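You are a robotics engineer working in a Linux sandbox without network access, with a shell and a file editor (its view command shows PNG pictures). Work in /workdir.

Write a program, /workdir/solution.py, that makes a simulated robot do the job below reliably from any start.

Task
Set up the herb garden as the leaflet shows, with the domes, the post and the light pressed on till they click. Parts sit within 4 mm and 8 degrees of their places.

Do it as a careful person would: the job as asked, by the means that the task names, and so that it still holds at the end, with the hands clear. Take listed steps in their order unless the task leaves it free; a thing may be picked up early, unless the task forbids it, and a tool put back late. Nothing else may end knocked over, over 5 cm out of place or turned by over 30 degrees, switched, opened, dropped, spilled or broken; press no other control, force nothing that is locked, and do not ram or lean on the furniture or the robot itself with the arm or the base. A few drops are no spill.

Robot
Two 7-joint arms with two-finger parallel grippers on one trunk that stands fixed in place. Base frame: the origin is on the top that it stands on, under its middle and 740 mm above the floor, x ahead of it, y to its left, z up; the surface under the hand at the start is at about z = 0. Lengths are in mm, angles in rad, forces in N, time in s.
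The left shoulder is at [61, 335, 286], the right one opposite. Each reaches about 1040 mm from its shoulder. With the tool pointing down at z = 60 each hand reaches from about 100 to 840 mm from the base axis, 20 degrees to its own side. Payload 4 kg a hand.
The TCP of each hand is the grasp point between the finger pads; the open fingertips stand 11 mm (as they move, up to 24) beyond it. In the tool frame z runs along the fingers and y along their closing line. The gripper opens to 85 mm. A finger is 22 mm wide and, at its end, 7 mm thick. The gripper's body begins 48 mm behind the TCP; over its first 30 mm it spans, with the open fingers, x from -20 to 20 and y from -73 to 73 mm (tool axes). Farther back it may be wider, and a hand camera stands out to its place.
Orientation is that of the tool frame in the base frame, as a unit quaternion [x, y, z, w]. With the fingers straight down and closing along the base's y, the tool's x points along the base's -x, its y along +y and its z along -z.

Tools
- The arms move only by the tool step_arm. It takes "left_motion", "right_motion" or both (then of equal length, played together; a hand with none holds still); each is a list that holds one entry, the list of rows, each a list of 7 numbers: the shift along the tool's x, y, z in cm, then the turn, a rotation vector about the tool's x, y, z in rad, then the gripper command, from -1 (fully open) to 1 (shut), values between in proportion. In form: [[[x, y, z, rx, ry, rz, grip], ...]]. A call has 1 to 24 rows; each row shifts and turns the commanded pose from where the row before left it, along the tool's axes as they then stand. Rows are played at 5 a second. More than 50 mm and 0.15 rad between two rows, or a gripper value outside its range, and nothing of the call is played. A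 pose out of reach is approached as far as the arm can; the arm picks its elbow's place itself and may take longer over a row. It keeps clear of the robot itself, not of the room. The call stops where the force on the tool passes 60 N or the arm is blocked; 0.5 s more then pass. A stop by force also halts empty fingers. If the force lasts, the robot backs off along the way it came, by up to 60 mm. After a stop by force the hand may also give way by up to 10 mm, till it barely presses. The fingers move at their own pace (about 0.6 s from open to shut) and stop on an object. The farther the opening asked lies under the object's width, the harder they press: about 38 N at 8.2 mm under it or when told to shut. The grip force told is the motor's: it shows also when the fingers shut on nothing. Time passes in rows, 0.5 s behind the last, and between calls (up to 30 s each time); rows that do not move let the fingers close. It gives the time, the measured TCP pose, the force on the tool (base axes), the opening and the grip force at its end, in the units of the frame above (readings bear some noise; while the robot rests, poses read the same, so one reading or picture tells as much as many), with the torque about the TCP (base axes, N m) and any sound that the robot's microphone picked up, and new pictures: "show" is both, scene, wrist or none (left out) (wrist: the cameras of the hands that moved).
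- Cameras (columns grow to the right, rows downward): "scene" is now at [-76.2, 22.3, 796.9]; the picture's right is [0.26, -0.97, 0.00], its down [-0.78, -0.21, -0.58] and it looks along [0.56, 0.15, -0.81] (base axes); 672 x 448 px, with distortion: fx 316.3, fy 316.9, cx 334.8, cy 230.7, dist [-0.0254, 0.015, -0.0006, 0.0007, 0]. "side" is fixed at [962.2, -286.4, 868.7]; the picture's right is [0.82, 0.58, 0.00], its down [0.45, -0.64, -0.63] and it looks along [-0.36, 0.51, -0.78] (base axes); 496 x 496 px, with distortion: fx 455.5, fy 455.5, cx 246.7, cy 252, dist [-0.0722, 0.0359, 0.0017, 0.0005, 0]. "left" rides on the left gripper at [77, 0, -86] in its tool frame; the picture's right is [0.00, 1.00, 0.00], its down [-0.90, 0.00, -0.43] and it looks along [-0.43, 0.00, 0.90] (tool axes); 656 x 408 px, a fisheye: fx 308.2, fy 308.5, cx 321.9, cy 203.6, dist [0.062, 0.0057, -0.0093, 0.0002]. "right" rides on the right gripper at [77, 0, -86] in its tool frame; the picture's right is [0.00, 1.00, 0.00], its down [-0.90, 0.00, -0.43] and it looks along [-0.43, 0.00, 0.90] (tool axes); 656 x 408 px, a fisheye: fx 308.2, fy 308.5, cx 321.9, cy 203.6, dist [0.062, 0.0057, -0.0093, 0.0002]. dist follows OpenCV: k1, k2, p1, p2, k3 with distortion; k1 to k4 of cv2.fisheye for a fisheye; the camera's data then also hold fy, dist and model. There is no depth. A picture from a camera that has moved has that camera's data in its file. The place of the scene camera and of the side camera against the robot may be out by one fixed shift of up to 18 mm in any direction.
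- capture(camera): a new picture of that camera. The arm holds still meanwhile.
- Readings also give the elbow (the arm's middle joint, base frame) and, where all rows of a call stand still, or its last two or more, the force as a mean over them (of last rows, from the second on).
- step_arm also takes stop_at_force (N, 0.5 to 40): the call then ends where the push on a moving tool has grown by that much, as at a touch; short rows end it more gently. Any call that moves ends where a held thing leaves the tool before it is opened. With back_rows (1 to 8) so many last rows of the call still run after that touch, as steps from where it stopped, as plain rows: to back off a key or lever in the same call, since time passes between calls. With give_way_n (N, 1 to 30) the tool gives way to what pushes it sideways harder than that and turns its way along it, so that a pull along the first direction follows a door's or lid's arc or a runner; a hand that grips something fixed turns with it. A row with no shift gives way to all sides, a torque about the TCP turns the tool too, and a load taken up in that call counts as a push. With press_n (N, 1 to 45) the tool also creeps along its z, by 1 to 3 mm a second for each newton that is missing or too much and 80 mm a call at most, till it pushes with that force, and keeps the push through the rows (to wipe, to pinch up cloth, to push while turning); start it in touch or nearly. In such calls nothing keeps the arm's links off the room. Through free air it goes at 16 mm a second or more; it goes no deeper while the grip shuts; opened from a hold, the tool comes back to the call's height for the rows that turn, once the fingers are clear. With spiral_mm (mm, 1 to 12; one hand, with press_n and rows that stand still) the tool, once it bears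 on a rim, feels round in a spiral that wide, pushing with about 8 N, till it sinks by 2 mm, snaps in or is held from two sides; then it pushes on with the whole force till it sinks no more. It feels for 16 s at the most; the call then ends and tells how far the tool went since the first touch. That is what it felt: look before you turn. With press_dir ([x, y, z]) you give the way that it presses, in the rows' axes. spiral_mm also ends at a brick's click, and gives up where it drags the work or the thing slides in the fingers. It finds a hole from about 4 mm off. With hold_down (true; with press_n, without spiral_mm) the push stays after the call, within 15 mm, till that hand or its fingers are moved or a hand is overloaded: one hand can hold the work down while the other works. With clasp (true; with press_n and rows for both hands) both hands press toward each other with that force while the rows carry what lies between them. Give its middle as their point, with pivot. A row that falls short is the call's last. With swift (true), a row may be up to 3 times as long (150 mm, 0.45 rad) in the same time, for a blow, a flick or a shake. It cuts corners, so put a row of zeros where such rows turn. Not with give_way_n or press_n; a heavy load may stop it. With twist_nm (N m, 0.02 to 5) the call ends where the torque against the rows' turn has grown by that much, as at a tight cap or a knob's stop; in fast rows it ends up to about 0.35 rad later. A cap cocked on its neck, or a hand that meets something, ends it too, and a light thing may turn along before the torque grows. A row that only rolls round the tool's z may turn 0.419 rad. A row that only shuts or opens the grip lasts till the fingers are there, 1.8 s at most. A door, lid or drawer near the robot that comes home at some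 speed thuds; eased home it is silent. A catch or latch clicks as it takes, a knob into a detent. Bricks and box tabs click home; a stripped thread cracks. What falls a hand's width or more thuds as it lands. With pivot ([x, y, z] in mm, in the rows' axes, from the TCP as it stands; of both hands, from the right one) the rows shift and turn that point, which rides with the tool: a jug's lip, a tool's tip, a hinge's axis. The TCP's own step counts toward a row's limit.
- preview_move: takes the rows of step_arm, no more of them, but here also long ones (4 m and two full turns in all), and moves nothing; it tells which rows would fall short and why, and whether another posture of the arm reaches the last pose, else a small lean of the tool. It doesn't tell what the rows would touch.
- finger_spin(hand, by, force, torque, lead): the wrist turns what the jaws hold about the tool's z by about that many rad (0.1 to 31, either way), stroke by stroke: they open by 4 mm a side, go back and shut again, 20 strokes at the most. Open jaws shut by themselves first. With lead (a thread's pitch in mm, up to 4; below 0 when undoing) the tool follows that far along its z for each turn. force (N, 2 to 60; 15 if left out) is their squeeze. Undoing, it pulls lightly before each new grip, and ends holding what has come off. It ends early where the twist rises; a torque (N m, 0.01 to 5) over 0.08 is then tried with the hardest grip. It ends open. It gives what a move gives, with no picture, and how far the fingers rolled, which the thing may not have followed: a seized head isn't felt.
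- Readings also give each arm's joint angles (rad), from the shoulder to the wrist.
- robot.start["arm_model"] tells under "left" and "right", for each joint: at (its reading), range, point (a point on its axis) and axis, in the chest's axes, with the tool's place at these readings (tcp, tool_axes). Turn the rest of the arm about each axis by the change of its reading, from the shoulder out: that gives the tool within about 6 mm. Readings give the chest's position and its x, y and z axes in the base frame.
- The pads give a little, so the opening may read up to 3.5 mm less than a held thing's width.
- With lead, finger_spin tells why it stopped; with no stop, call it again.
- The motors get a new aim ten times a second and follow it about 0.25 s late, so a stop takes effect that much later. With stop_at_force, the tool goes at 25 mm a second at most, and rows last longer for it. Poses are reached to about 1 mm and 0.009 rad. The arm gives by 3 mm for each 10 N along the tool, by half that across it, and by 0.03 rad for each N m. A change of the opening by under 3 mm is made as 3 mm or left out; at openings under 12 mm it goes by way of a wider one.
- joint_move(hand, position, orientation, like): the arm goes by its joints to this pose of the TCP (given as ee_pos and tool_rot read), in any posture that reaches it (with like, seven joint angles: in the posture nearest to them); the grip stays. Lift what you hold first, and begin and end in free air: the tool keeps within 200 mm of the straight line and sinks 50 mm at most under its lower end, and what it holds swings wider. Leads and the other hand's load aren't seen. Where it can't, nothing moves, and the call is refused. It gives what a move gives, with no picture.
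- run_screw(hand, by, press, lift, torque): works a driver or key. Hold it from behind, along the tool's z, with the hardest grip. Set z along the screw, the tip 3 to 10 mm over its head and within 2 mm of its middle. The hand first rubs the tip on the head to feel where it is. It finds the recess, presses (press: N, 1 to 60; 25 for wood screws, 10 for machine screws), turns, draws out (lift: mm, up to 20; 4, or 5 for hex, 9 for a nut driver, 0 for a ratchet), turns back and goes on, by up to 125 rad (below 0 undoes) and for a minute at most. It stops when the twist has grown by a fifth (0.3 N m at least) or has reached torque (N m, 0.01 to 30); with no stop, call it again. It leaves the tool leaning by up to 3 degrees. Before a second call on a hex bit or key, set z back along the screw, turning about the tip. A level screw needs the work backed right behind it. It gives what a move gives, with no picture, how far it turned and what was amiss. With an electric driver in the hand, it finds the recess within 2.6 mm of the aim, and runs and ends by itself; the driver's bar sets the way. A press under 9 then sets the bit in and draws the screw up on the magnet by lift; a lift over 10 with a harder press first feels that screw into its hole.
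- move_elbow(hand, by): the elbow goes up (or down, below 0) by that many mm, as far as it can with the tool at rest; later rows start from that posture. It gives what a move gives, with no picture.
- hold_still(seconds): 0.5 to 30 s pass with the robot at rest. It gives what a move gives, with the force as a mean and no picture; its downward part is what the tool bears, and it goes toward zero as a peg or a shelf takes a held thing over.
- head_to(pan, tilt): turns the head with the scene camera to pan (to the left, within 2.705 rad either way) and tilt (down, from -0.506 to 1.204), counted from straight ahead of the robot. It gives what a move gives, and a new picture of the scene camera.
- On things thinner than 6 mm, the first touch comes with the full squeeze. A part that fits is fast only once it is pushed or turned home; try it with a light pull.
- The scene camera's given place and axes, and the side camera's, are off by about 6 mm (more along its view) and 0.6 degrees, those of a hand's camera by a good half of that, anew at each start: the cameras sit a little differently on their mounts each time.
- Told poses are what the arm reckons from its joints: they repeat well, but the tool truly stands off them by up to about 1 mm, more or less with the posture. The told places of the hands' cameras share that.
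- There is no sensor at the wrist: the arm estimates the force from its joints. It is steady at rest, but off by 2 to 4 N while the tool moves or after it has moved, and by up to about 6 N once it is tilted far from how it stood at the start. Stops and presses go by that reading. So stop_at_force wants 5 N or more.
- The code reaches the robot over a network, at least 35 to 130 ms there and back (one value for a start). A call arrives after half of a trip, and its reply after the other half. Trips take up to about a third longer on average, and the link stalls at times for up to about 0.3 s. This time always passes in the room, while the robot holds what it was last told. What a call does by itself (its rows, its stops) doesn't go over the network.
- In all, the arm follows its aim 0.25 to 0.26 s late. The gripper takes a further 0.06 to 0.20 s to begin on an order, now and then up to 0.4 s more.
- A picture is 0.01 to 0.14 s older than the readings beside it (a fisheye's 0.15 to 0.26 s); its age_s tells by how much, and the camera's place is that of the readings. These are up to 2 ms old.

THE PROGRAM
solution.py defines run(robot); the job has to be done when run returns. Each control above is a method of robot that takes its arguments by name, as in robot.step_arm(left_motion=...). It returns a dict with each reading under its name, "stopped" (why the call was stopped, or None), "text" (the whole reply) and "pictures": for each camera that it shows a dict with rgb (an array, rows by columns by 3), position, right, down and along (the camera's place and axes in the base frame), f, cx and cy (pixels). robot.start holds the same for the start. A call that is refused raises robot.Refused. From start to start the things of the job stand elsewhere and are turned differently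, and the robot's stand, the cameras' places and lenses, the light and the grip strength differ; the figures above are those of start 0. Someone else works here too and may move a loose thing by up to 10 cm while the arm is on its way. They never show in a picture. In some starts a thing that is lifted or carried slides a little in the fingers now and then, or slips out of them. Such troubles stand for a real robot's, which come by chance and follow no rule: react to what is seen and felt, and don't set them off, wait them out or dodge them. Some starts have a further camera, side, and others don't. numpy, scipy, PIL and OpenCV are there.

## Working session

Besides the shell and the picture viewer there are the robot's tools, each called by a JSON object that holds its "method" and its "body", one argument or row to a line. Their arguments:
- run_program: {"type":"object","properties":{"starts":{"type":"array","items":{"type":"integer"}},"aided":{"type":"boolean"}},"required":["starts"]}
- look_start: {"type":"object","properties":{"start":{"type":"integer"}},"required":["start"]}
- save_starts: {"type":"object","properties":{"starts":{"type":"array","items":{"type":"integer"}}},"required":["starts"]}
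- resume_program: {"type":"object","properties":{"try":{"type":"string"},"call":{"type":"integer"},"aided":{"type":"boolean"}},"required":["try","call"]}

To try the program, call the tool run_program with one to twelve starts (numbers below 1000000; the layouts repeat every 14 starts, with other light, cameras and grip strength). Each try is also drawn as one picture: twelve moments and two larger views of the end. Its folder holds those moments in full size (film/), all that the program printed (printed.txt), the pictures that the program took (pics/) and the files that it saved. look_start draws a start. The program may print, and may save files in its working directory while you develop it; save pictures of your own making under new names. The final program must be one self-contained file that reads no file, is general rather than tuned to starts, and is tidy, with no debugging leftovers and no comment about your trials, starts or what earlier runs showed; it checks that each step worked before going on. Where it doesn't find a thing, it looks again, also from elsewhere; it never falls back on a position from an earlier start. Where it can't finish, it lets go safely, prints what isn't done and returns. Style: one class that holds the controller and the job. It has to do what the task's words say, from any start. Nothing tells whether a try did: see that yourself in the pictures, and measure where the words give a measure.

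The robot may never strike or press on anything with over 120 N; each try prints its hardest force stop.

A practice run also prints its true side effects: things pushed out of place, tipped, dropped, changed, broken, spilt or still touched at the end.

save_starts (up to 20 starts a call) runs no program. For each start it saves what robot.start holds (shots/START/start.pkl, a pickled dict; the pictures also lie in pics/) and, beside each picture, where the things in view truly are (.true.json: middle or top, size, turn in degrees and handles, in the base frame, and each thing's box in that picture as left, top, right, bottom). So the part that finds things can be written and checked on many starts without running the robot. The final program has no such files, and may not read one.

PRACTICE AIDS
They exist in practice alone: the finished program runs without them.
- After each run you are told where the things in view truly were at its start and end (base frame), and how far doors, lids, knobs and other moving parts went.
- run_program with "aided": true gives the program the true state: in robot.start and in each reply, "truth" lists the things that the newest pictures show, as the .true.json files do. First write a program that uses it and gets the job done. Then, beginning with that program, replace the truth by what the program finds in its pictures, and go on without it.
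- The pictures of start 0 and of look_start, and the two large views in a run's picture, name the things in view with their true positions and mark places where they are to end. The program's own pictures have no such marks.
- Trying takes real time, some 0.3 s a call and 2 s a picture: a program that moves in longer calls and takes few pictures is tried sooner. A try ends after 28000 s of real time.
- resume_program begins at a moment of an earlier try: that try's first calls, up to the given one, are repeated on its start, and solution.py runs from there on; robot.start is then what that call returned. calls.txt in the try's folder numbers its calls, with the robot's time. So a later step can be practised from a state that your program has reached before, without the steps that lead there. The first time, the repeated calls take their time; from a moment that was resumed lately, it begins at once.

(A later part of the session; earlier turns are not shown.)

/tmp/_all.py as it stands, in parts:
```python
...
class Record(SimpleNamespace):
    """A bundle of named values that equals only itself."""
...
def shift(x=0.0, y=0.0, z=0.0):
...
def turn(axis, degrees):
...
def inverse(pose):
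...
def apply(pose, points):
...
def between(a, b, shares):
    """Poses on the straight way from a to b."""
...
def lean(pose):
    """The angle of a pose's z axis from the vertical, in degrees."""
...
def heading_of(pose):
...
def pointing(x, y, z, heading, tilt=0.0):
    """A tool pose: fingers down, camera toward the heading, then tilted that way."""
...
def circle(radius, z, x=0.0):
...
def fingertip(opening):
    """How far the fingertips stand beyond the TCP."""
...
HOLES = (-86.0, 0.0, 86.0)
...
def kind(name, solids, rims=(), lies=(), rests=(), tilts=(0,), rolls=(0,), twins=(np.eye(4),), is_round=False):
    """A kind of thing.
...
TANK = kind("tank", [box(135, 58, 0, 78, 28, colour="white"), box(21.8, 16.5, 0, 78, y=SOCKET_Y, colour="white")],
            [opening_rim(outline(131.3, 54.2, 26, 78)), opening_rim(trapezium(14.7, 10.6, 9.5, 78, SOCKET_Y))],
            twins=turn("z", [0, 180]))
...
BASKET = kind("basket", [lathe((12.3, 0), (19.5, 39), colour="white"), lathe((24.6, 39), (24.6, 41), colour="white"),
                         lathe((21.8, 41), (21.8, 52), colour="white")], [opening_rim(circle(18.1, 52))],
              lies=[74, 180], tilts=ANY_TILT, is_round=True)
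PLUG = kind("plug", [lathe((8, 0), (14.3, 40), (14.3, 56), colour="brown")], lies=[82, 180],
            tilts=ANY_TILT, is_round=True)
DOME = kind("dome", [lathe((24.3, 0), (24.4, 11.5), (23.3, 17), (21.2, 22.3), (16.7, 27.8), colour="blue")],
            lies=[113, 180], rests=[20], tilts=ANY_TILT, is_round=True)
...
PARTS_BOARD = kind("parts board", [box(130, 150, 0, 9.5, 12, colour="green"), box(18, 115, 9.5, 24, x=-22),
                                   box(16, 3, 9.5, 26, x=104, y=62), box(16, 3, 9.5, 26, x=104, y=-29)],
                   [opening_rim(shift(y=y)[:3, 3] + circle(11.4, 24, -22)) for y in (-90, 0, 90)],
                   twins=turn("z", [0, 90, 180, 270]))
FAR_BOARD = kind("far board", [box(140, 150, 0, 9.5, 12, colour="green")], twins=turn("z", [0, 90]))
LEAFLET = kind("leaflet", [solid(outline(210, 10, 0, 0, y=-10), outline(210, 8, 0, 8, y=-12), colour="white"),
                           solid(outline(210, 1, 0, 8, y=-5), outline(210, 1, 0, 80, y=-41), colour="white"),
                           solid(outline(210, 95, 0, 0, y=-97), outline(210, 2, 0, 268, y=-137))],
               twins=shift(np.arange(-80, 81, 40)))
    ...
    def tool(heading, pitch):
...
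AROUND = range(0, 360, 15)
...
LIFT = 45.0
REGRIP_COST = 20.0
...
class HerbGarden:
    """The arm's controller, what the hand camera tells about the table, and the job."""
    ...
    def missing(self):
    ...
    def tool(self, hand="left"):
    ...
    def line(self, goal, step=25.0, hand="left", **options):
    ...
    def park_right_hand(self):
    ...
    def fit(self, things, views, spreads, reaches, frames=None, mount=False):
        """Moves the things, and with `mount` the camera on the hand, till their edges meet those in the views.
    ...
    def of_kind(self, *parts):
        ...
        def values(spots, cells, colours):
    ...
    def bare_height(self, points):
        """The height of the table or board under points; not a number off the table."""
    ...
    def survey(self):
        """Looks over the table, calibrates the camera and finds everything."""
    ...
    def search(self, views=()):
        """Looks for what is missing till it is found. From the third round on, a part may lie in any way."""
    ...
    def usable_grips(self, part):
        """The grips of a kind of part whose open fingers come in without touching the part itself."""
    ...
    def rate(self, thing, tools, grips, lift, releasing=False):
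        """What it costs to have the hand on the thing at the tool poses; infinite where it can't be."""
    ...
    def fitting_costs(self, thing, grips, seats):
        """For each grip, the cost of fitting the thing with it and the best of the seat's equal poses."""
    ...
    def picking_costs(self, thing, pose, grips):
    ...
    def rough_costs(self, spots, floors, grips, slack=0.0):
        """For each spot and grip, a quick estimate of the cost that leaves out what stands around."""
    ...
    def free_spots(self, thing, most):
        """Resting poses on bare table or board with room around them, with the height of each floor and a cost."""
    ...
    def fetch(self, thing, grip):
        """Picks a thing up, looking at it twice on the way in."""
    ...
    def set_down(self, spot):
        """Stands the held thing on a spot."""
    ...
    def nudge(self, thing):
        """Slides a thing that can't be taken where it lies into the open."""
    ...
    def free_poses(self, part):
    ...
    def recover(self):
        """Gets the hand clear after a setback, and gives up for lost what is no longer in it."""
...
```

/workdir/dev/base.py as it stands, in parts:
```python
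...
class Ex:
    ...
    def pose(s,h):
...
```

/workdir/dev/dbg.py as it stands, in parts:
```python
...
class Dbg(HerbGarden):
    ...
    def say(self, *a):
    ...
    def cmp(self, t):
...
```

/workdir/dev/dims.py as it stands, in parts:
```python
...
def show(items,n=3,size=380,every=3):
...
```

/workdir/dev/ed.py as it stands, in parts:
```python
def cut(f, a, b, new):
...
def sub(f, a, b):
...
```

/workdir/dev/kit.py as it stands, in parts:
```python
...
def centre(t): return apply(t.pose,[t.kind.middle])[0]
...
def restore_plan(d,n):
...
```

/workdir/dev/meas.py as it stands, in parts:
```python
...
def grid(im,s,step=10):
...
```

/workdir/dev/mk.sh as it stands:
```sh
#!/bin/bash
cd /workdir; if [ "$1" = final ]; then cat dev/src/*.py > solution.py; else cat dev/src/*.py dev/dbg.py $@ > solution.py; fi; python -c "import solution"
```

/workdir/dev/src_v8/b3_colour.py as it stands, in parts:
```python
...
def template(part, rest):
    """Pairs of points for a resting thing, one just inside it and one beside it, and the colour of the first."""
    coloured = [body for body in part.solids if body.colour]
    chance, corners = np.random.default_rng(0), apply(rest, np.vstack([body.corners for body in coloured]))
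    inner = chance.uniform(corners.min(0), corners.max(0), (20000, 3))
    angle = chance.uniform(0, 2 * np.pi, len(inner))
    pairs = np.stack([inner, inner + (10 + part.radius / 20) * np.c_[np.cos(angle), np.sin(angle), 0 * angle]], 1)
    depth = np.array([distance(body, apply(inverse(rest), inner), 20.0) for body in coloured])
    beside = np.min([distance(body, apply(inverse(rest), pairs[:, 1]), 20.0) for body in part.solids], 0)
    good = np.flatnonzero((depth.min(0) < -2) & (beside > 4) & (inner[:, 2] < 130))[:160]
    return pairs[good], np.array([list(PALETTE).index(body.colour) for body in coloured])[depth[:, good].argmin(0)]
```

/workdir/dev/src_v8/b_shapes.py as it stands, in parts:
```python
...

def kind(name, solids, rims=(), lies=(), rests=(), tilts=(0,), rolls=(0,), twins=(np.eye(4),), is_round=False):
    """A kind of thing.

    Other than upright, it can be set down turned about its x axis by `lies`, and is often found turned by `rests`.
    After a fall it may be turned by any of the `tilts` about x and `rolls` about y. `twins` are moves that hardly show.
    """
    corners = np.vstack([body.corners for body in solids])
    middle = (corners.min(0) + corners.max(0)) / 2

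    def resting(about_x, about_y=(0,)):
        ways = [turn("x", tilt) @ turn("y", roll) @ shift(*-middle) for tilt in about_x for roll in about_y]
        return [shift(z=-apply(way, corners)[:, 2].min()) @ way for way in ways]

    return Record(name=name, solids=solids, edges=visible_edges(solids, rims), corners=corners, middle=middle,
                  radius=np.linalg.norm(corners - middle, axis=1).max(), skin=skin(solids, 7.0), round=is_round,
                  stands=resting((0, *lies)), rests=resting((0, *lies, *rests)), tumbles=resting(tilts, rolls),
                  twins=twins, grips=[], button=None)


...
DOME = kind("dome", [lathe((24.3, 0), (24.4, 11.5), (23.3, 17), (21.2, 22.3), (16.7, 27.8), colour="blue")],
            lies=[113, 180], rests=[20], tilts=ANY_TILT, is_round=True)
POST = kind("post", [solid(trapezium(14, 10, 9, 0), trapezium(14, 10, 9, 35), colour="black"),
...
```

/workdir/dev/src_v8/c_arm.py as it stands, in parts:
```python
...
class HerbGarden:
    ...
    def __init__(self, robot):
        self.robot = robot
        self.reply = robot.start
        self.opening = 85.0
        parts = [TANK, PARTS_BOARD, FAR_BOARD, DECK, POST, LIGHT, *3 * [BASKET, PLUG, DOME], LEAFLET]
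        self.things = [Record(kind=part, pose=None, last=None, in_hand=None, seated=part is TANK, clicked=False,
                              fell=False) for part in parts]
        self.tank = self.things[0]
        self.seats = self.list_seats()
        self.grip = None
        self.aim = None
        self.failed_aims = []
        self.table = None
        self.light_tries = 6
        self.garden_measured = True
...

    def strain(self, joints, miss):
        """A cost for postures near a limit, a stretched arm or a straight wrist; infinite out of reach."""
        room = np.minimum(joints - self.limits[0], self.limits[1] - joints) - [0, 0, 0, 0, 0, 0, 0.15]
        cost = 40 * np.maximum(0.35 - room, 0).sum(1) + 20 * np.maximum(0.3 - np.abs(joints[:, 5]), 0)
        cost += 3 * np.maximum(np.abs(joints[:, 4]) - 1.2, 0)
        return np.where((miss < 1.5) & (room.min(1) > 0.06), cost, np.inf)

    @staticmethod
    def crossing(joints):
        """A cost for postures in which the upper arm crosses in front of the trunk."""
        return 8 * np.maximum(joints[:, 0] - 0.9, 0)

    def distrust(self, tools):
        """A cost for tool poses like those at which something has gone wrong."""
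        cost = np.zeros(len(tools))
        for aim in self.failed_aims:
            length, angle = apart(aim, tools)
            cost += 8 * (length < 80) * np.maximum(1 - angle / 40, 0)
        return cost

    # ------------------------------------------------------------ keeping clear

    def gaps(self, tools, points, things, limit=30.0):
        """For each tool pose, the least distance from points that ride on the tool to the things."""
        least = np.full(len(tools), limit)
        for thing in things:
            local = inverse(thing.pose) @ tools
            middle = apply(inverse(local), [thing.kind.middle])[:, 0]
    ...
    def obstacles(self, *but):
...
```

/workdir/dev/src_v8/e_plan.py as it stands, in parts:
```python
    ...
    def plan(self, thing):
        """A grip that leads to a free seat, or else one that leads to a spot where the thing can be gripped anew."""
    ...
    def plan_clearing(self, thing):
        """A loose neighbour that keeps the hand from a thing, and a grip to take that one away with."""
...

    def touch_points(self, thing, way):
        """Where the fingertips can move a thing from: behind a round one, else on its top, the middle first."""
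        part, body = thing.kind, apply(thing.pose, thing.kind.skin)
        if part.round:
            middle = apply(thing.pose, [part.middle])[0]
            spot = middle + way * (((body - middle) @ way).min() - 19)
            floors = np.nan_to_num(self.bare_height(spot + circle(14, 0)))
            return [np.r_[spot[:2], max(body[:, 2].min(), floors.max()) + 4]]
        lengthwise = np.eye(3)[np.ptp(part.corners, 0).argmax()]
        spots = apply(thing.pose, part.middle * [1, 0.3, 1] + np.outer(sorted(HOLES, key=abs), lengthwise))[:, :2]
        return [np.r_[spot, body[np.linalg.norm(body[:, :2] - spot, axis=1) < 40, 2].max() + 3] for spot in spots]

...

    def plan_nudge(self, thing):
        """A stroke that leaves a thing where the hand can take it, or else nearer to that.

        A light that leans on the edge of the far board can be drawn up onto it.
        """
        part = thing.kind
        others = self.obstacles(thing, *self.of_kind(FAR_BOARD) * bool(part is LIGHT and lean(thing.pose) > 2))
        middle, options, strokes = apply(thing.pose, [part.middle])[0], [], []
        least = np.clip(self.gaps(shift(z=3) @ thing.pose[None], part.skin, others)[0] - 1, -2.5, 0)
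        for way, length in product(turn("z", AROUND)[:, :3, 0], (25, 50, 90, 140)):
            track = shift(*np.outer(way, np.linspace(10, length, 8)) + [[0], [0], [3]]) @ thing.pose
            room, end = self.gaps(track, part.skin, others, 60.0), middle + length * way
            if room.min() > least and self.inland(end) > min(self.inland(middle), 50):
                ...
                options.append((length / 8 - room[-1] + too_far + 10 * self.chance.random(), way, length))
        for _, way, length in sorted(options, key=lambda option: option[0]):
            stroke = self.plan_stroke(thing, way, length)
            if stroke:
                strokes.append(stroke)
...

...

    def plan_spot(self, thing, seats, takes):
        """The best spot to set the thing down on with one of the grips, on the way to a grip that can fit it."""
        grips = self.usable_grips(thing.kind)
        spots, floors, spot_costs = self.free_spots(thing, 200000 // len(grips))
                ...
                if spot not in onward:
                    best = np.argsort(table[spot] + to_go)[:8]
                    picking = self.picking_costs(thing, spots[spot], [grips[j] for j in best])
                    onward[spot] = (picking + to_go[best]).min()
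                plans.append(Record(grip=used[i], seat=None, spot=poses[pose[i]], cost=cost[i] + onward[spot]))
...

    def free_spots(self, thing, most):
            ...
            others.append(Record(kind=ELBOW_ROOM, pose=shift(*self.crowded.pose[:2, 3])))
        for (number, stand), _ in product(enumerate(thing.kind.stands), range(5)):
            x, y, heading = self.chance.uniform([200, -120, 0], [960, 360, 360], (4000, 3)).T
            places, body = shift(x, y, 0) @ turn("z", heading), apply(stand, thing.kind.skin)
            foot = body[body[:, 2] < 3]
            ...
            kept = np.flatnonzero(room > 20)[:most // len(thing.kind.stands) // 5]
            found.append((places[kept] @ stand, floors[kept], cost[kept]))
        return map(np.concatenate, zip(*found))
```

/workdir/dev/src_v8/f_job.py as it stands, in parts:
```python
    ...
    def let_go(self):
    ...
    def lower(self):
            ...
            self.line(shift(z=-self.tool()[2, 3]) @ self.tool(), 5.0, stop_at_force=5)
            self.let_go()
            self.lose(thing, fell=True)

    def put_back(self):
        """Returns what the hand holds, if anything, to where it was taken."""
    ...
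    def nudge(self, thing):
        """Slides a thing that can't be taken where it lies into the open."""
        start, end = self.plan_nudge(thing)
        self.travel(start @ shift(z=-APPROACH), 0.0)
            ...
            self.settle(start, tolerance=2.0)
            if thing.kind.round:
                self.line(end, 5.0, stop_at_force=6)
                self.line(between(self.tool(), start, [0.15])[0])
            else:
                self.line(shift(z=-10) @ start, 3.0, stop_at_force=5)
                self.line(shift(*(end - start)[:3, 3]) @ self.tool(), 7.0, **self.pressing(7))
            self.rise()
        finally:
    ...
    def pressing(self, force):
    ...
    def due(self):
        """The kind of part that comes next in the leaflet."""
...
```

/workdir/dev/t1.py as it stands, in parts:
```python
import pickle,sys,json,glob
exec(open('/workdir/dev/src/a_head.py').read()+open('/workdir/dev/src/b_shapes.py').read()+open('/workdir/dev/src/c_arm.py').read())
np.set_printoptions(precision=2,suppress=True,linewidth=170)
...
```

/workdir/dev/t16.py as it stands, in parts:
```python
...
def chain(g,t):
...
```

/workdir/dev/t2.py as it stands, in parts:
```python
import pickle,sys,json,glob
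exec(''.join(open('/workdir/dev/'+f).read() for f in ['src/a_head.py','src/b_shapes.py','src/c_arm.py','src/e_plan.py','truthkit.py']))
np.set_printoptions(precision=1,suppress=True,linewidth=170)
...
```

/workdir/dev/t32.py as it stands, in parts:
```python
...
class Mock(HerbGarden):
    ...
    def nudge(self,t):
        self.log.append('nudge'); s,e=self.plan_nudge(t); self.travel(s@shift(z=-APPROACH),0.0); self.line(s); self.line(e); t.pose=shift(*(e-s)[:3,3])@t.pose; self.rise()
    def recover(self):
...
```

```bash
cd /workdir; cat > dev/t35.py <<'EOF'
exec(open('/workdir/dev/kit.py').read())
np.set_printoptions(precision=0)
g=restore_plan('runs/034_start87',42); self=g
b=thing=[t for t in g.of_kind(BASKET) if not t.seated][0]
b.pose=shift(646,82)@BASKET.stands[2]
def pitch(gr): return np.degrees(np.arctan2(gr.hold[2,0],-gr.hold[2,2]))
grips=g.usable_grips(BASKET); P=np.round([pitch(x) for x in grips]); seats=g.free_poses(BASKET)
spots, floors, spot_costs = self.free_spots(thing, 200000 // len(grips))
fits = np.array([grip.fits for grip in grips]); to_go = np.full(len(grips), np.inf)
to_go[fits] = self.fitting_costs(thing, [grip for grip in grips if grip.fits], seats)[0]
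table = self.rough_costs(spots, floors, grips) + [grip.cost for grip in grips]
for _ in range(3):
    by_spot = (table + (spot_costs + (table + to_go).min(1))[:, None]).min(0)
    to_go = np.minimum(to_go, REGRIP_COST + by_spot)
pc=g.picking_costs(b,b.pose,grips)
for p in np.unique(P): print(p,'to_go %.0f'%to_go[P==p].min(),'pick here %.0f'%pc[P==p].min(),'sum %.0f'%(pc+to_go)[P==p].min(), np.sort(to_go[P==p])[::4])
ly=np.flatnonzero(np.round(lean(spots))==74)
for p in (135,-135,120,-120):
  js=np.flatnonzero(P==p); res=[]
  for j in js:
    for i in ly[np.isfinite(table[ly,j])]:
        c=g.rate(b,spots[i][None]@grips[j].hold,[grips[j]],LIFT,True)[0]
        res.append((table[i,j],c,*spots[i][:2,3],g.picking_costs(b,spots[i],[grips[k] for k in np.argsort(table[i]+to_go)[:8]]).min() if np.isfinite(c) else -1))
  res=np.array(sorted(res)); print(p,len(res),len(res) and np.isfinite(res[:,1]).sum()); 
  if len(res): print(res[np.isfinite(res[:,1])][:12])
EOF
python dev/t35.py
```

```text
-165.0 to_go 105 pick here 8 sum 113 [105. 105. 106. 106. 107. 107.]
-150.0 to_go 107 pick here 9 sum 116 [107. 107. 107. 107. 108. 108.]
-135.0 to_go 106 pick here 10 sum 117 [106. 106. 107. 108. 108. 110.]
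-120.0 to_go 46 pick here inf sum inf [ 46. 107. 107. 108. 109. 110.]
-105.0 to_go 46 pick here inf sum inf [46. inf inf inf inf inf]
-90.0 to_go 46 pick here inf sum inf [46. inf inf inf inf inf]
-80.0 to_go 43 pick here inf sum inf [43. 45. inf inf inf inf]
-70.0 to_go 17 pick here inf sum inf [17. 17. 17. 17. 17. 17.]
-60.0 to_go 10 pick here inf sum inf [10. 10. 10. 10. 10. 10.]
-50.0 to_go 2 pick here inf sum inf [2. 2. 2. 2. 2. 2.]
-40.0 to_go 1 pick here inf sum inf [1. 1. 1. 1. 1. 1.]
-30.0 to_go 1 pick here inf sum inf [1. 1. 1. 1. 1. 1.]
-20.0 to_go 1 pick here inf sum inf [1. 1. 1. 1. 1. 1.]
-10.0 to_go 0 pick here inf sum inf [0. 0. 0. 0. 0. 0.]
0.0 to_go 0 pick here inf sum inf [0. 0. 0. 0. 0. 0.]
10.0 to_go 0 pick here inf sum inf [0. 0. 0. 0. 0. 0.]
20.0 to_go 0 pick here inf sum inf [0. 0. 0. 0. 0. 0.]
30.0 to_go 1 pick here inf sum inf [1. 1. 1. 1. 1. 1.]
40.0 to_go 1 pick here inf sum inf [1. 1. 1. 1. 1. 1.]
50.0 to_go 0 pick here inf sum inf [0. 0. 0. 0. 0. 0.]
60.0 to_go 1 pick here inf sum inf [1. 1. 1. 1. 1. 1.]
70.0 to_go 18 pick here inf sum inf [18. 18. 18. 18. 18. 18.]
80.0 to_go 33 pick here inf sum inf [33. 33. 33. 33. 33. 34.]
90.0 to_go 47 pick here inf sum inf [47. inf inf inf inf inf]
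105.0 to_go 47 pick here inf sum inf [47. inf inf inf inf inf]
120.0 to_go 48 pick here inf sum inf [48. inf inf inf inf inf]
135.0 to_go 48 pick here 10 sum 117 [ 48. 107. 107. 107. 107. 108.]
150.0 to_go 106 pick here 9 sum 115 [106. 106. 106. 107. 107. 107.]
165.0 to_go 105 pick here 8 sum 114 [105. 105. 106. 106. 106. 107.]
180.0 to_go 104 pick here 7 sum 112 [104. 104. 105. 105. 106. 106.]
135 100 16
[[  9.   3. 600.  37.   8.]
 [  9.   6. 935. 187.   9.]
 [  9.   5. 608.  29.   7.]
 [  9.   0. 821.  66.   8.]
 [ 10.   8. 532.  49.   7.]
 [ 10.   1. 931.  80.  10.]
 [ 10.   0. 821.  66.   8.]
 [ 11.   8. 532.  49.   7.]
 [ 11.   0. 880. 102.   9.]
 [ 12.   1. 931.  80.  10.]
 [ 12.   1. 922.  63.   9.]
 [ 17.   4. 931.  80.  10.]]
-135 0 0
120 112 36
[[  9.   0. 600.  37.   8.]
 [  9.   3. 532.  49.   7.]
 [  9.  10. 662. 344.   8.]
 [  9.   2. 608.  29.   7.]
 [  9.   0. 608.  29.   7.]
 [  9.   2. 600.  37.   8.]
 [  9.   2. 931.  80.  10.]
 [  9.   0. 662. 344.   8.]
 [  9.   0. 935. 187.   9.]
 [ 10.   0. 861. 193.   8.]
 [ 10.   0. 821.  66.   8.]
 [ 10.   0. 878. 192.   9.]]
-120 142 33
[[  9.   0. 478. 338.  inf]
 [  9.   7. 381. 185.   8.]
 [  9.   4. 377. 233.   5.]
 [  9.   2. 478. 338.  inf]
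 [ 10.   0. 880. 102.   9.]
 [ 10.   0. 922.  63.   9.]
 [ 10.   0. 821.  66.   8.]
 [ 11.   1. 470.  75.  inf]
 [ 11.   0. 662. 344.   8.]
 [ 11.   2. 931.  80.  10.]
 [ 11.   0. 880. 102.   9.]
 [ 11.   7. 217. -47.  10.]]
```

```bash
cd /workdir; cat > /tmp/e.py <<'EOF'
exec(open('/workdir/dev/ed.py').read())
sub('e_plan.py','''        for _ in range(3):
            by_spot = (table + (spot_costs + (table + to_go).min(1))[:, None]).min(0)
            to_go = np.minimum(to_go, REGRIP_COST + by_spot)
        if len(takes) > 12:
            takes = sorted(takes, key=lambda take: take[0] + by_spot[grips.index(take[1])])[:12]
''','''        sorts = self.sorts(thing.kind, grips)
        for _ in range(3):
            by_spot = (table + (spot_costs + (table + to_go).min(1))[:, None]).min(0)
            by_spot = np.where(sorts[:, None] == sorts, by_spot, np.inf).min(1)
            to_go = np.minimum(to_go, REGRIP_COST * (1 + thing.set_downs) + by_spot)
        if len(takes) > 1:
            numbers, best = [grips.index(grip) for _, grip in takes], {}
            for i in np.argsort(by_spot[numbers] + [cost for cost, _ in takes]):
                best.setdefault(sorts[numbers[i]], takes[i])
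            takes = list(best.values())[:12]
''')
sub('e_plan.py','''    def plan_spot(self, thing, seats, takes):
        """The best spot to set the thing down on with one of the grips, on the way to a grip that can fit it."""
''','''    @staticmethod
    def sorts(part, grips):
        """A number for each grip; those that differ only by a turn of a round part about its axis share one."""
        if not part.round:
            return np.arange(len(grips))
        return np.unique(np.round([grip.hold[2] for grip in grips], 2) + 0.0, axis=0, return_inverse=True)[1].ravel()

    def plan_spot(self, thing, seats, takes):
        """The best spot to set the thing down on with one of the grips, on the way to a grip that can fit it.

        Further changes of grip count for more with each one that the thing has been through.
        """
''')
sub('e_plan.py','best = np.argsort(table[spot] + to_go)[:8]\n                    picking = self.picking_costs(thing, spots[spot], [grips[j] for j in best])\n                    onward[spot] = (picking + to_go[best]).min()',
 'likely = np.argsort(table[spot] + to_go)[:24 if thing.kind.round else 8]\n                    picking = self.picking_costs(thing, spots[spot], [grips[j] for j in likely])\n                    onward[spot] = (picking + to_go[likely]).min()')
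sub('c_arm.py','fell=False) for part in parts]','fell=False, set_downs=0) for part in parts]')
sub('f_job.py','''        self.let_go()
        thing.pose = shift(*(thing.pose - spot)[:2, 3]) @ spot
''','''        self.let_go()
        thing.set_downs += 1
        thing.pose = shift(*(thing.pose - spot)[:2, 3]) @ spot
''')
EOF
python /tmp/e.py; python dev/t33.py 2>&1 | grep -v Warn
cat > dev/t36.py <<'EOF'
exec(open('/workdir/dev/kit.py').read())
# whole regrip chains for a part that has fallen anywhere
from collections import Counter
np.set_printoptions(precision=0)
rng=np.random.default_rng(int(sys.argv[1])); C=Counter(); t00=time.time()
runs=[d for d in sorted(glob.glob('runs/03[234]_start*')) if len(glob.glob(d+'/plan*'))>12]
kinds=sys.argv[3].split(',')
while time.time()-t00<float(sys.argv[2]):
    d=runs[rng.integers(len(runs))]; ps=sorted(glob.glob(d+'/plan*.pkl')); n=int(ps[rng.integers(len(ps))][-7:-4])
    g=restore_plan(d,n); part=g.due()
    if part is None or part.name not in kinds: continue
    t=[t for t in g.of_kind(part) if not t.seated][0]; others=g.obstacles(t)
    k=rng.integers(1,3) if part.round else rng.integers(len(part.stands)); 
    for _ in range(2000):
        rest=part.rests[k]
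        P=shift(rng.uniform(130,800),rng.uniform(0,400),0)@turn('z',rng.uniform(0,360))@rest
        pts=apply(P,part.skin); h=g.bare_height(pts[pts[:,2]<3])
        if np.isnan(h).any() or h.min()!=h.max(): continue
        P=shift(z=h[0])@P
        if g.gaps(shift(z=1.5)@P[None],part.skin,others)[0]>=0: break
    t.pose=P; t0=time.time(); chain=[]; start='%s %d %s %s tilt %.0f head %.0f'%(d[5:],n,part.name,apply(P,[part.middle])[0],lean(P),heading_of(P))
    for step in range(9):
        try: p=g.plan(t)
        except Setback as e:
            g.crowded=t; c=g.plan_clearing(t)
            try:
                if c: chain.append('clear'); c[0].pose=g.plan_spot(c[0],g.free_poses(c[0].kind),[(0.0,c[1])]).spot
                else: s,e=g.plan_nudge(t); t.pose=shift(*(e-s)[:3,3])@t.pose; chain.append('nudge')
            except Setback as e: chain.append('!'+str(e)[:12])
            continue
        if p.spot is None: chain.append('in'); break
        g.held=t
        try: t.pose=g.plan_spot(t,g.free_poses(part),[(0.0,p.grip)]).spot; chain.append('%.0f'%lean(t.pose)); t.set_downs+=1; g.level=lambda *a:0
        except Setback as e: chain.append('!held')
        g.held=None
        if part.round:
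            ax=t.pose[:3,2]; t.pose=shift(*t.pose[:3,3])@turn('z',np.degrees(np.arctan2(ax[0],-ax[1])))@turn('x',lean(t.pose))
    C[part.name,round(lean(P)),' '.join(chain)]+=1
    if len(chain)>4 or chain[-1]!='in': print(start,chain,'%.0fs'%(time.time()-t0),flush=True)
for k,v in sorted(C.items()): print(k,v)
EOF
export OMP_NUM_THREADS=1 OPENBLAS_NUM_THREADS=1; (timeout 540 python dev/t36.py 1 420 basket,plug > /tmp/a.txt 2>&1 &  timeout 540 python dev/t36.py 2 420 dome > /tmp/b.txt 2>&1; wait); cat /tmp/a.txt /tmp/b.txt
```

```text
runs/034_start87/plan042.pkl [575. 231.  39.] [817. 254.  21.]
pitch 135 lean 45 head -165 cost 38.5 (array([532.,  49.,  13.]), np.float64(74.0), 'tool lean 63') 5s
    held: [573.  79.  13.] 74.0 19.9
pitch 60 lean 14 head -7 cost 8.0 None 0s
('basket', 74, 'in') 10
('basket', 74, 'nudge in') 1
('basket', 180, '180 74 in') 3
('basket', 180, '74 in') 6
('basket', 180, 'clear 180 74 in') 1
('plug', 82, '82 in') 3
('plug', 82, 'in') 5
('plug', 180, '180 82 in') 6
('plug', 180, '82 in') 3
032_start74 76 dome [542.  34.  14.] tilt 180 head 92 ['nudge', 'nudge', 'nudge', 'nudge', 'nudge', 'nudge', 'nudge', 'nudge', 'nudge'] 48s
('dome', 113, '113 in') 11
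('dome', 113, 'in') 3
('dome', 113, 'nudge 113 in') 1
('dome', 113, 'nudge nudge 113 in') 1
('dome', 180, '113 in') 14
('dome', 180, '180 113 in') 1
('dome', 180, 'nudge nudge nudge nudge nudge nudge nudge nudge nudge') 1
```

```bash
cd /workdir; cat > dev/t37.py <<'EOF'
exec(open('/workdir/dev/kit.py').read())
np.set_printoptions(precision=0)
g=restore_plan('runs/032_start74',76); t=[t for t in g.of_kind(DOME) if not t.seated][0]
print(centre(g.tank),heading_of(g.tank.pose),g.of_kind(LEAFLET)[0].pose[:3,3],heading_of(g.of_kind(LEAFLET)[0].pose))
t.pose=shift(542,34)@DOME.stands[2]
for i in range(6):
    try: p=g.plan(t); print('plan',p.spot is None or (p.spot[:3,3],lean(p.spot))); break
    except Setback as e: print(e, np.isfinite(g.picking_costs(t,t.pose,g.usable_grips(DOME))).sum())
    s,e=g.plan_nudge(t); t.pose=shift(*(e-s)[:3,3])@t.pose; print(centre(t),[round(g.gaps(t.pose[None],DOME.skin,[o],200.0)[0]) for o in g.of_kind(TANK,LEAFLET)])
EOF
python dev/t37.py
```

```text
[577. 220.  39.] 77.21377621801481 [523.   2.   0.] -1.661478126598402
no spot to set the dome down 2
[455.  84.  14.] [38, 57]
no spot to set the dome down 47
[473.  54.  14.] [41, 29]
no spot to set the dome down 36
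[455.  84.  14.] [38, 57]
no spot to set the dome down 47
[464.  50.  14.] [49, 25]
no spot to set the dome down 55
[455.  84.  14.] [38, 57]
no spot to set the dome down 47
[473.  54.  14.] [41, 29]
```

```bash
cd /workdir; cat > dev/t38.py <<'EOF'
exec(open('/workdir/dev/kit.py').read())
np.set_printoptions(precision=0)
g=self=restore_plan('runs/032_start74',76); thing=b=[t for t in g.of_kind(DOME) if not t.seated][0]
b.pose=shift(455,84)@DOME.stands[2]
print([(t.kind.name,centre(t)) for t in g.things if not t.seated])
def pitch(gr): return np.degrees(np.arctan2(gr.hold[2,0],-gr.hold[2,2]))
grips=g.usable_grips(DOME); P=np.round([pitch(x) for x in grips]); seats=g.free_poses(DOME); print(seats[0][:3,3],len(seats))
spots, floors, spot_costs = self.free_spots(thing, 200000 // len(grips)); print(len(grips),[ (a,(np.round(lean(spots))==a).sum()) for a in (0,113,180)])
fits = np.array([grip.fits for grip in grips]); to_go = np.full(len(grips), np.inf)
to_go[fits] = self.fitting_costs(thing, [grip for grip in grips if grip.fits], seats)[0]; fit=to_go.copy()
table = self.rough_costs(spots, floors, grips) + [grip.cost for grip in grips]
sorts=g.sorts(DOME,grips)
for _ in range(3):
    by_spot = (table + (spot_costs + (table + to_go).min(1))[:, None]).min(0)
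    by_spot = np.where(sorts[:, None] == sorts, by_spot, np.inf).min(1)
    to_go = np.minimum(to_go, REGRIP_COST + by_spot)
pc=g.picking_costs(b,b.pose,grips)
for p in np.unique(P): print(p,'fit %.0f to_go %.0f'%(fit[P==p].min(),to_go[P==p].min()),'pick here %.0f'%pc[P==p].min(),[int(np.isfinite(table[np.round(lean(spots))==a][:,P==p]).any(1).sum()) for a in (0,113,180)])
EOF
python dev/t38.py
```

```text
[('parts board', array([280., 196.,  13.])), ('far board', array([902., 170.,   5.])), ('post', array([177., 205.,  23.])), ('light', array([840., 240.,  21.])), ('dome', array([455.,  84.,  14.])), ('leaflet', array([521., -94., 134.]))]
[592. 217.  86.] 24
720 [(0, np.int64(90)), (113, np.int64(90)), (180, np.int64(90))]
-165.0 fit inf to_go inf pick here 8 [0, 0, 39]
-150.0 fit inf to_go inf pick here 9 [0, 48, 69]
-135.0 fit inf to_go inf pick here 18 [0, 49, 86]
-120.0 fit inf to_go inf pick here inf [0, 49, 90]
-105.0 fit inf to_go inf pick here inf [0, 56, 0]
-90.0 fit inf to_go inf pick here inf [0, 49, 0]
-75.0 fit inf to_go inf pick here inf [0, 54, 0]
-70.0 fit inf to_go inf pick here inf [0, 54, 0]
-60.0 fit inf to_go inf pick here inf [0, 52, 0]
-50.0 fit inf to_go inf pick here inf [0, 50, 0]
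-40.0 fit 1 to_go 1 pick here inf [84, 0, 0]
-30.0 fit 1 to_go 1 pick here inf [70, 0, 0]
-20.0 fit 0 to_go 0 pick here inf [62, 0, 0]
-10.0 fit 1 to_go 1 pick here inf [46, 0, 0]
0.0 fit 1 to_go 1 pick here inf [40, 0, 0]
10.0 fit 1 to_go 1 pick here inf [47, 0, 0]
20.0 fit 1 to_go 1 pick here inf [56, 0, 0]
30.0 fit 1 to_go 1 pick here inf [68, 0, 0]
40.0 fit 1 to_go 1 pick here inf [79, 0, 0]
50.0 fit 2 to_go 2 pick here inf [83, 0, 0]
60.0 fit 2 to_go 2 pick here inf [0, 0, 0]
70.0 fit inf to_go inf pick here inf [0, 59, 0]
75.0 fit inf to_go inf pick here inf [0, 58, 0]
90.0 fit inf to_go inf pick here inf [0, 51, 0]
105.0 fit inf to_go inf pick here inf [0, 55, 0]
120.0 fit inf to_go inf pick here inf [0, 49, 0]
135.0 fit inf to_go inf pick here inf [0, 51, 86]
150.0 fit inf to_go inf pick here 8 [0, 50, 65]
165.0 fit inf to_go inf pick here 8 [0, 44, 38]
180.0 fit inf to_go inf pick here 7 [0, 34, 29]
```

```bash
cd /workdir; grep -n "rests" dev/src/*.py; cat > /tmp/e.py <<'EOF'
exec(open('/workdir/dev/ed.py').read())
sub('b_shapes.py','lies=[113, 180], rests=[20], tilts','lies=[113, 180, 20], tilts')
sub('b_shapes.py','lies=(), rests=(), tilts','lies=(), tilts')
sub('b_shapes.py','''    Other than upright, it can be set down turned about its x axis by `lies`, and is often found turned by `rests`.
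    After a fall it may be turned by any of the `tilts` about x and `rolls` about y. `twins` are moves that hardly show.
''','''    It is found and set down upright, or else turned about its x axis by one of `lies`. After a fall it may be turned
    by any of the `tilts` about x and `rolls` about y. `twins` are moves that hardly show.
''')
sub('b_shapes.py','''                  stands=resting((0, *lies)), rests=resting((0, *lies, *rests)), tumbles=resting(tilts, rolls),
                  twins=twins, grips=[], button=None)''','''                  rests=resting((0, *lies)), tumbles=resting(tilts, rolls), twins=twins, grips=[], button=None)''')
import re
p='/workdir/dev/src/e_plan.py'; s=open(p).read(); s=s.replace('.stands','.rests'); s=s.replace('(number, stand)','(number, rest)').replace('apply(stand,','apply(rest,').replace('@ stand,','@ rest,'); open(p,'w').write(s)
EOF
python /tmp/e.py; grep -n "stand\b\|stands" dev/src/e_plan.py; sed -i 's/\.stands/.rests/g' dev/t3[3-8].py; python dev/t38.py | sed -n '3,40p' | awk 'NR==1 || (NR>6 && NR<12) || (NR>19 && NR<27)'; python dev/t37.py
```

```text
dev/src/b_shapes.py:26:def kind(name, solids, rims=(), lies=(), rests=(), tilts=(0,), rolls=(0,), twins=(np.eye(4),), is_round=False):
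dev/src/b_shapes.py:29:    Other than upright, it can be set down turned about its x axis by `lies`, and is often found turned by `rests`.
dev/src/b_shapes.py:41:                  stands=resting((0, *lies)), rests=resting((0, *lies, *rests)), tumbles=resting(tilts, rolls),
dev/src/b_shapes.py:58:            lies=[113, 180], rests=[20], tilts=ANY_TILT, is_round=True)
dev/src/d3_find.py:31:    def guesses(part, hulls, rests, floors):
dev/src/d3_find.py:40:        for rest in rests:
dev/src/d3_find.py:60:        searches = [(part.rests, floors, 0.0, enough)]
dev/src/d3_find.py:64:        for rests, heights, doubt, enough in searches:
dev/src/d3_find.py:66:            for score, pose, rest in self.guesses(part, hulls, rests, heights):
dev/src/d3_find.py:177:                 [pose for _, pose, _ in self.guesses(part, hulls, part.rests, (0,))[:40]
dev/src/f_job.py:91:        """Lowers what the hand holds, if anything, till it rests on something, and lets go."""
166:        """For each spot and grip, a quick estimate of the cost that leaves out what stands around."""
720 [(0, np.int64(65)), (113, np.int64(65)), (180, np.int64(65))]
-90.0 fit inf to_go 117 pick here inf [0, 38, 0]
-75.0 fit inf to_go 117 pick here inf [0, 41, 0]
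-70.0 fit inf to_go 129 pick here inf [0, 40, 0]
-60.0 fit inf to_go 75 pick here inf [0, 39, 0]
-50.0 fit inf to_go 73 pick here inf [0, 36, 0]
40.0 fit 1 to_go 1 pick here inf [55, 0, 0]
50.0 fit 2 to_go 2 pick here inf [59, 0, 0]
60.0 fit 2 to_go 2 pick here inf [0, 0, 0]
70.0 fit inf to_go 78 pick here inf [0, 44, 0]
75.0 fit inf to_go 67 pick here inf [0, 44, 0]
90.0 fit inf to_go 116 pick here inf [0, 40, 0]
105.0 fit inf to_go 116 pick here inf [0, 43, 0]
[577. 220.  39.] 77.21377621801481 [523.   2.   0.] -1.661478126598402
plan (array([216.,  -6.,  28.]), np.float64(113.0))
```

```bash
cd /workdir; export OMP_NUM_THREADS=1 OPENBLAS_NUM_THREADS=1; (timeout 575 python dev/t36.py 3 480 basket,plug,post,light,deck > /tmp/a.txt 2>&1 &  timeout 575 python dev/t36.py 4 480 dome > /tmp/b.txt 2>&1; wait); cat /tmp/a.txt /tmp/b.txt
```

```text
034_start94 26 basket [238. 244.  36.] tilt 180 head -70 ['clear', 'clear', '180', '74', 'in'] 44s
('basket', 74, '74 in') 2
('basket', 74, 'clear 74 in') 1
('basket', 74, 'in') 12
('basket', 74, 'nudge 0 in') 1
('basket', 74, 'nudge in') 3
('basket', 74, 'nudge nudge in') 1
('basket', 180, '180 74 in') 5
('basket', 180, '74 in') 10
('basket', 180, 'clear 74 in') 1
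('basket', 180, 'clear clear 180 74 in') 1
('deck', 0, 'in') 3
('light', 0, '0 in') 5
('light', 0, 'in') 3
('plug', 82, '82 in') 3
('plug', 82, 'clear in') 1
('plug', 82, 'in') 5
('plug', 180, '180 82 in') 2
('plug', 180, '82 in') 2
('post', 0, 'in') 8
('post', 90, '0 in') 2
('post', 90, '90 0 in') 2
032_start78 62 dome [469.  29.  23.] tilt 113 head -108 ['!no grip reac', '!no grip reac', '!no grip reac', '!no grip reac', '!no grip reac', '!no grip reac', '!no grip reac', '!no grip reac', '!no grip reac'] 43s
034_start89 62 dome [633. 154.  23.] tilt 113 head -25 ['!no grip reac', '!no grip reac', '!no grip reac', '!no grip reac', '!no grip reac', '!no grip reac', '!no grip reac', '!no grip reac', '!no grip reac'] 13s
('dome', 113, '!no grip reac !no grip reac !no grip reac !no grip reac !no grip reac !no grip reac !no grip reac !no grip reac !no grip reac') 2
('dome', 113, '113 113 in') 1
('dome', 113, '113 20 in') 3
('dome', 113, '113 in') 7
('dome', 113, 'clear in') 1
('dome', 113, 'in') 4
('dome', 180, '113 113 in') 2
('dome', 180, '113 in') 18
('dome', 180, '180 113 in') 2
```

```bash
cd /workdir; cat > /tmp/e.py <<'EOF'
exec(open('/workdir/dev/ed.py').read())
cut('e_plan.py','    def touch_points(self, thing, way):','    def plan_nudge','''    def touch_points(self, thing, way, on_top):
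        """Where the fingertips can move a thing from: behind it, or on its top, the middle first."""
        part, body = thing.kind, apply(thing.pose, thing.kind.skin)
        middle = apply(thing.pose, [part.middle * [1, 0.3, 1]])[0]
        if on_top:
            lengthwise = thing.pose[:2, np.ptp(part.corners, 0).argmax()]
            spots = middle[:2] + np.outer([0] if part.round else sorted(HOLES, key=abs), lengthwise)
            return [(*spot, body[np.linalg.norm(body[:, :2] - spot, axis=1) < 40, 2].max() + 3) for spot in spots]
        spot = middle + way * (((body - middle) @ way).min() - 19)
        floors = np.nan_to_num(self.bare_height(spot + circle(14, 0)))
        return [(*spot[:2], max(body[:, 2].min(), floors.max()) + 4)]

    def plan_stroke(self, thing, way, length, on_top):
        """Where the shut fingers start and end a stroke that slides a thing that far, if the arm can make one."""
        heading, tilt = (grid.ravel() for grid in np.meshgrid(AROUND, [0, 15, 30, 45, 58]))
        fingers = [Record(width=0.0, wide=0.0)] * len(tilt)
        for x, y, z in self.touch_points(thing, way, on_top):
            starts = pointing(x, y, z + tilt / 6, heading, tilt) @ shift(z=-fingertip(0.0))
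            ends = shift(*(length if on_top else length + 10) * way) @ starts
            cost = self.rate(None, starts, fingers, LIFT) + self.rate(thing, ends, fingers, LIFT) + tilt / 5
            if np.isfinite(cost).any():
                return starts[cost.argmin()], ends[cost.argmin()], on_top
        return None

''')
sub('e_plan.py','''        A light that leans on the edge of the far board can be drawn up onto it.
''','''        A round thing is pushed from behind if it can be, any other is drawn along by its top. A light that leans on
        the edge of the far board can be drawn up onto it.
''')
sub('e_plan.py','''        for _, way, length in sorted(options, key=lambda option: option[0]):
            stroke = self.plan_stroke(thing, way, length)
''','''        options.sort(key=lambda option: option[0])
        for on_top, (_, way, length) in product([False, True] if part.round else [True], options):
            stroke = self.plan_stroke(thing, way, length, on_top)
''')
sub('f_job.py','start, end = self.plan_nudge(thing)','start, end, on_top = self.plan_nudge(thing)')
sub('f_job.py','''            if thing.kind.round:
                self.line(end, 5.0, stop_at_force=6)
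                self.line(between(self.tool(), start, [0.15])[0])
            else:
                self.line(shift(z=-10) @ start, 3.0, stop_at_force=5)
                self.line(shift(*(end - start)[:3, 3]) @ self.tool(), 7.0, **self.pressing(7))
''','''            if on_top:
                self.line(shift(z=-10) @ start, 3.0, stop_at_force=5)
                self.line(shift(*(end - start)[:3, 3]) @ self.tool(), 7.0, **self.pressing(7))
            else:
                self.line(end, 5.0, stop_at_force=6)
                self.line(between(self.tool(), start, [0.15])[0])
''')
EOF
python /tmp/e.py; sed -i 's/s,e=g.plan_nudge/s,e,_=g.plan_nudge/; s/s,e=self.plan_nudge/s,e,_=self.plan_nudge/' dev/t3[1-7].py
cat > dev/t37.py <<'EOF'
exec(open('/workdir/dev/kit.py').read())
np.set_printoptions(precision=0)
for d,n,x,y,h in (('032_start78',62,469,29,-108),('034_start89',62,633,154,-25)):
    g=restore_plan('runs/'+d,n); t=[t for t in g.of_kind(DOME) if not t.seated][0]
    t.pose=shift(x,y)@turn('z',h)@DOME.rests[1]
    for i in range(5):
        try: p=g.plan(t); print('plan',p.spot is None or (p.spot[:3,3],lean(p.spot))); break
        except Setback as e: print(e, np.isfinite(g.picking_costs(t,t.pose,g.usable_grips(DOME))).sum())
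        t0=time.time()
        try: s,e,top=g.plan_nudge(t)
        except Setback: print('none',[round(g.gaps(t.pose[None],DOME.skin,[o],200.0)[0]) for o in g.of_kind(TANK,LEAFLET,FAR_BOARD,PARTS_BOARD)]); break
        t.pose=shift(*(e-s)[:3,3])@t.pose; print(top,centre(t),[round(g.gaps(t.pose[None],DOME.skin,[o],200.0)[0]) for o in g.of_kind(TANK,LEAFLET)],'%.0fs'%(time.time()-t0))
EOF
python dev/t37.py
```

```text
no grip reaches the dome 0
True [447.  42.  23.] [27, 22] 5s
plan (array([371., 152.,  38.]), np.float64(113.0))
no grip reaches the dome 0
True [633.  14.  23.] [49, 15] 4s
plan (array([740., 156.,  38.]), np.float64(113.0))
```

```bash
cd /workdir; cat > dev/inj_chain.py <<'EOF'

def script(self):
    def settle_down():
        while self.missing(): self.search()
    self.park_right_hand(); self.survey()
    stroke = HerbGarden.plan_stroke
    def drag(t):
        Dbg.plan_stroke = lambda s, th, way, length, top: stroke(s, th, way, length, top) if top and length == 50 else None
        try: self.nudge(t)
        except Setback as e: print('Setback', e); self.recover()
        Dbg.plan_stroke = stroke
        settle_down(); self.say('AFTER DRAG', self.cmp(t))
    for t in [t for t in self.of_kind(BASKET, PLUG) if lean(t.pose) > 45][:1]: drag(t)
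    # lay a dome on its side
    all_grips = self.usable_grips(DOME)
    grips = [g for g in all_grips if abs(g.hold[2, 2] + np.cos(np.radians(50))) < .01]
    best = min(((self.picking_costs(t, t.pose, grips), t) for t in self.of_kind(DOME)), key=lambda o: o[0].min())
    t = best[1]; grip = grips[best[0].argmin()]
    self.fetch(t, grip)
    spots, floors, costs = self.free_spots(t, 600); k = np.flatnonzero(np.abs(lean(spots) - 113) < 1)
    poses = (spots[k][:, None] @ turn('z', AROUND)).reshape(-1, 4, 4); c = np.repeat(costs[k], 24)
    c = c + self.rough_costs(poses, np.repeat(floors[k], 24), [grip])[:, 0]; o = np.argsort(c)[:100]
    c = c[o] + self.rate(t, poses[o] @ grip.hold, [grip] * len(o), LIFT, True); self.say('lay', c.min())
    self.set_down(poses[o[c.argmin()]]); settle_down(); self.say('LAID', self.cmp(t))
    if int(self.tank.pose[0, 3]) % 2: drag(t)
    for g in all_grips: g.fits = g.fits and g.hold[2, 2] < -.7
    for _ in range(5):
        try:
            settle_down(); p = self.plan(t)
            if p.spot is None: self.say('READY', self.cmp(t)); break
            self.fetch(t, p.grip); s = self.plan_spot(t, self.free_poses(DOME), [(0.0, Record(**{**vars(self.grip), "hold": inverse(t.in_hand)}))]).spot
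            self.say('TILT', lean(s)); self.set_down(s)
        except Setback as e: print('Setback', e); self.recover()
    print('end')
Dbg.run = script
EOF
dev/mk.sh dev/inj_chain.py
```

```text
(no output)
```

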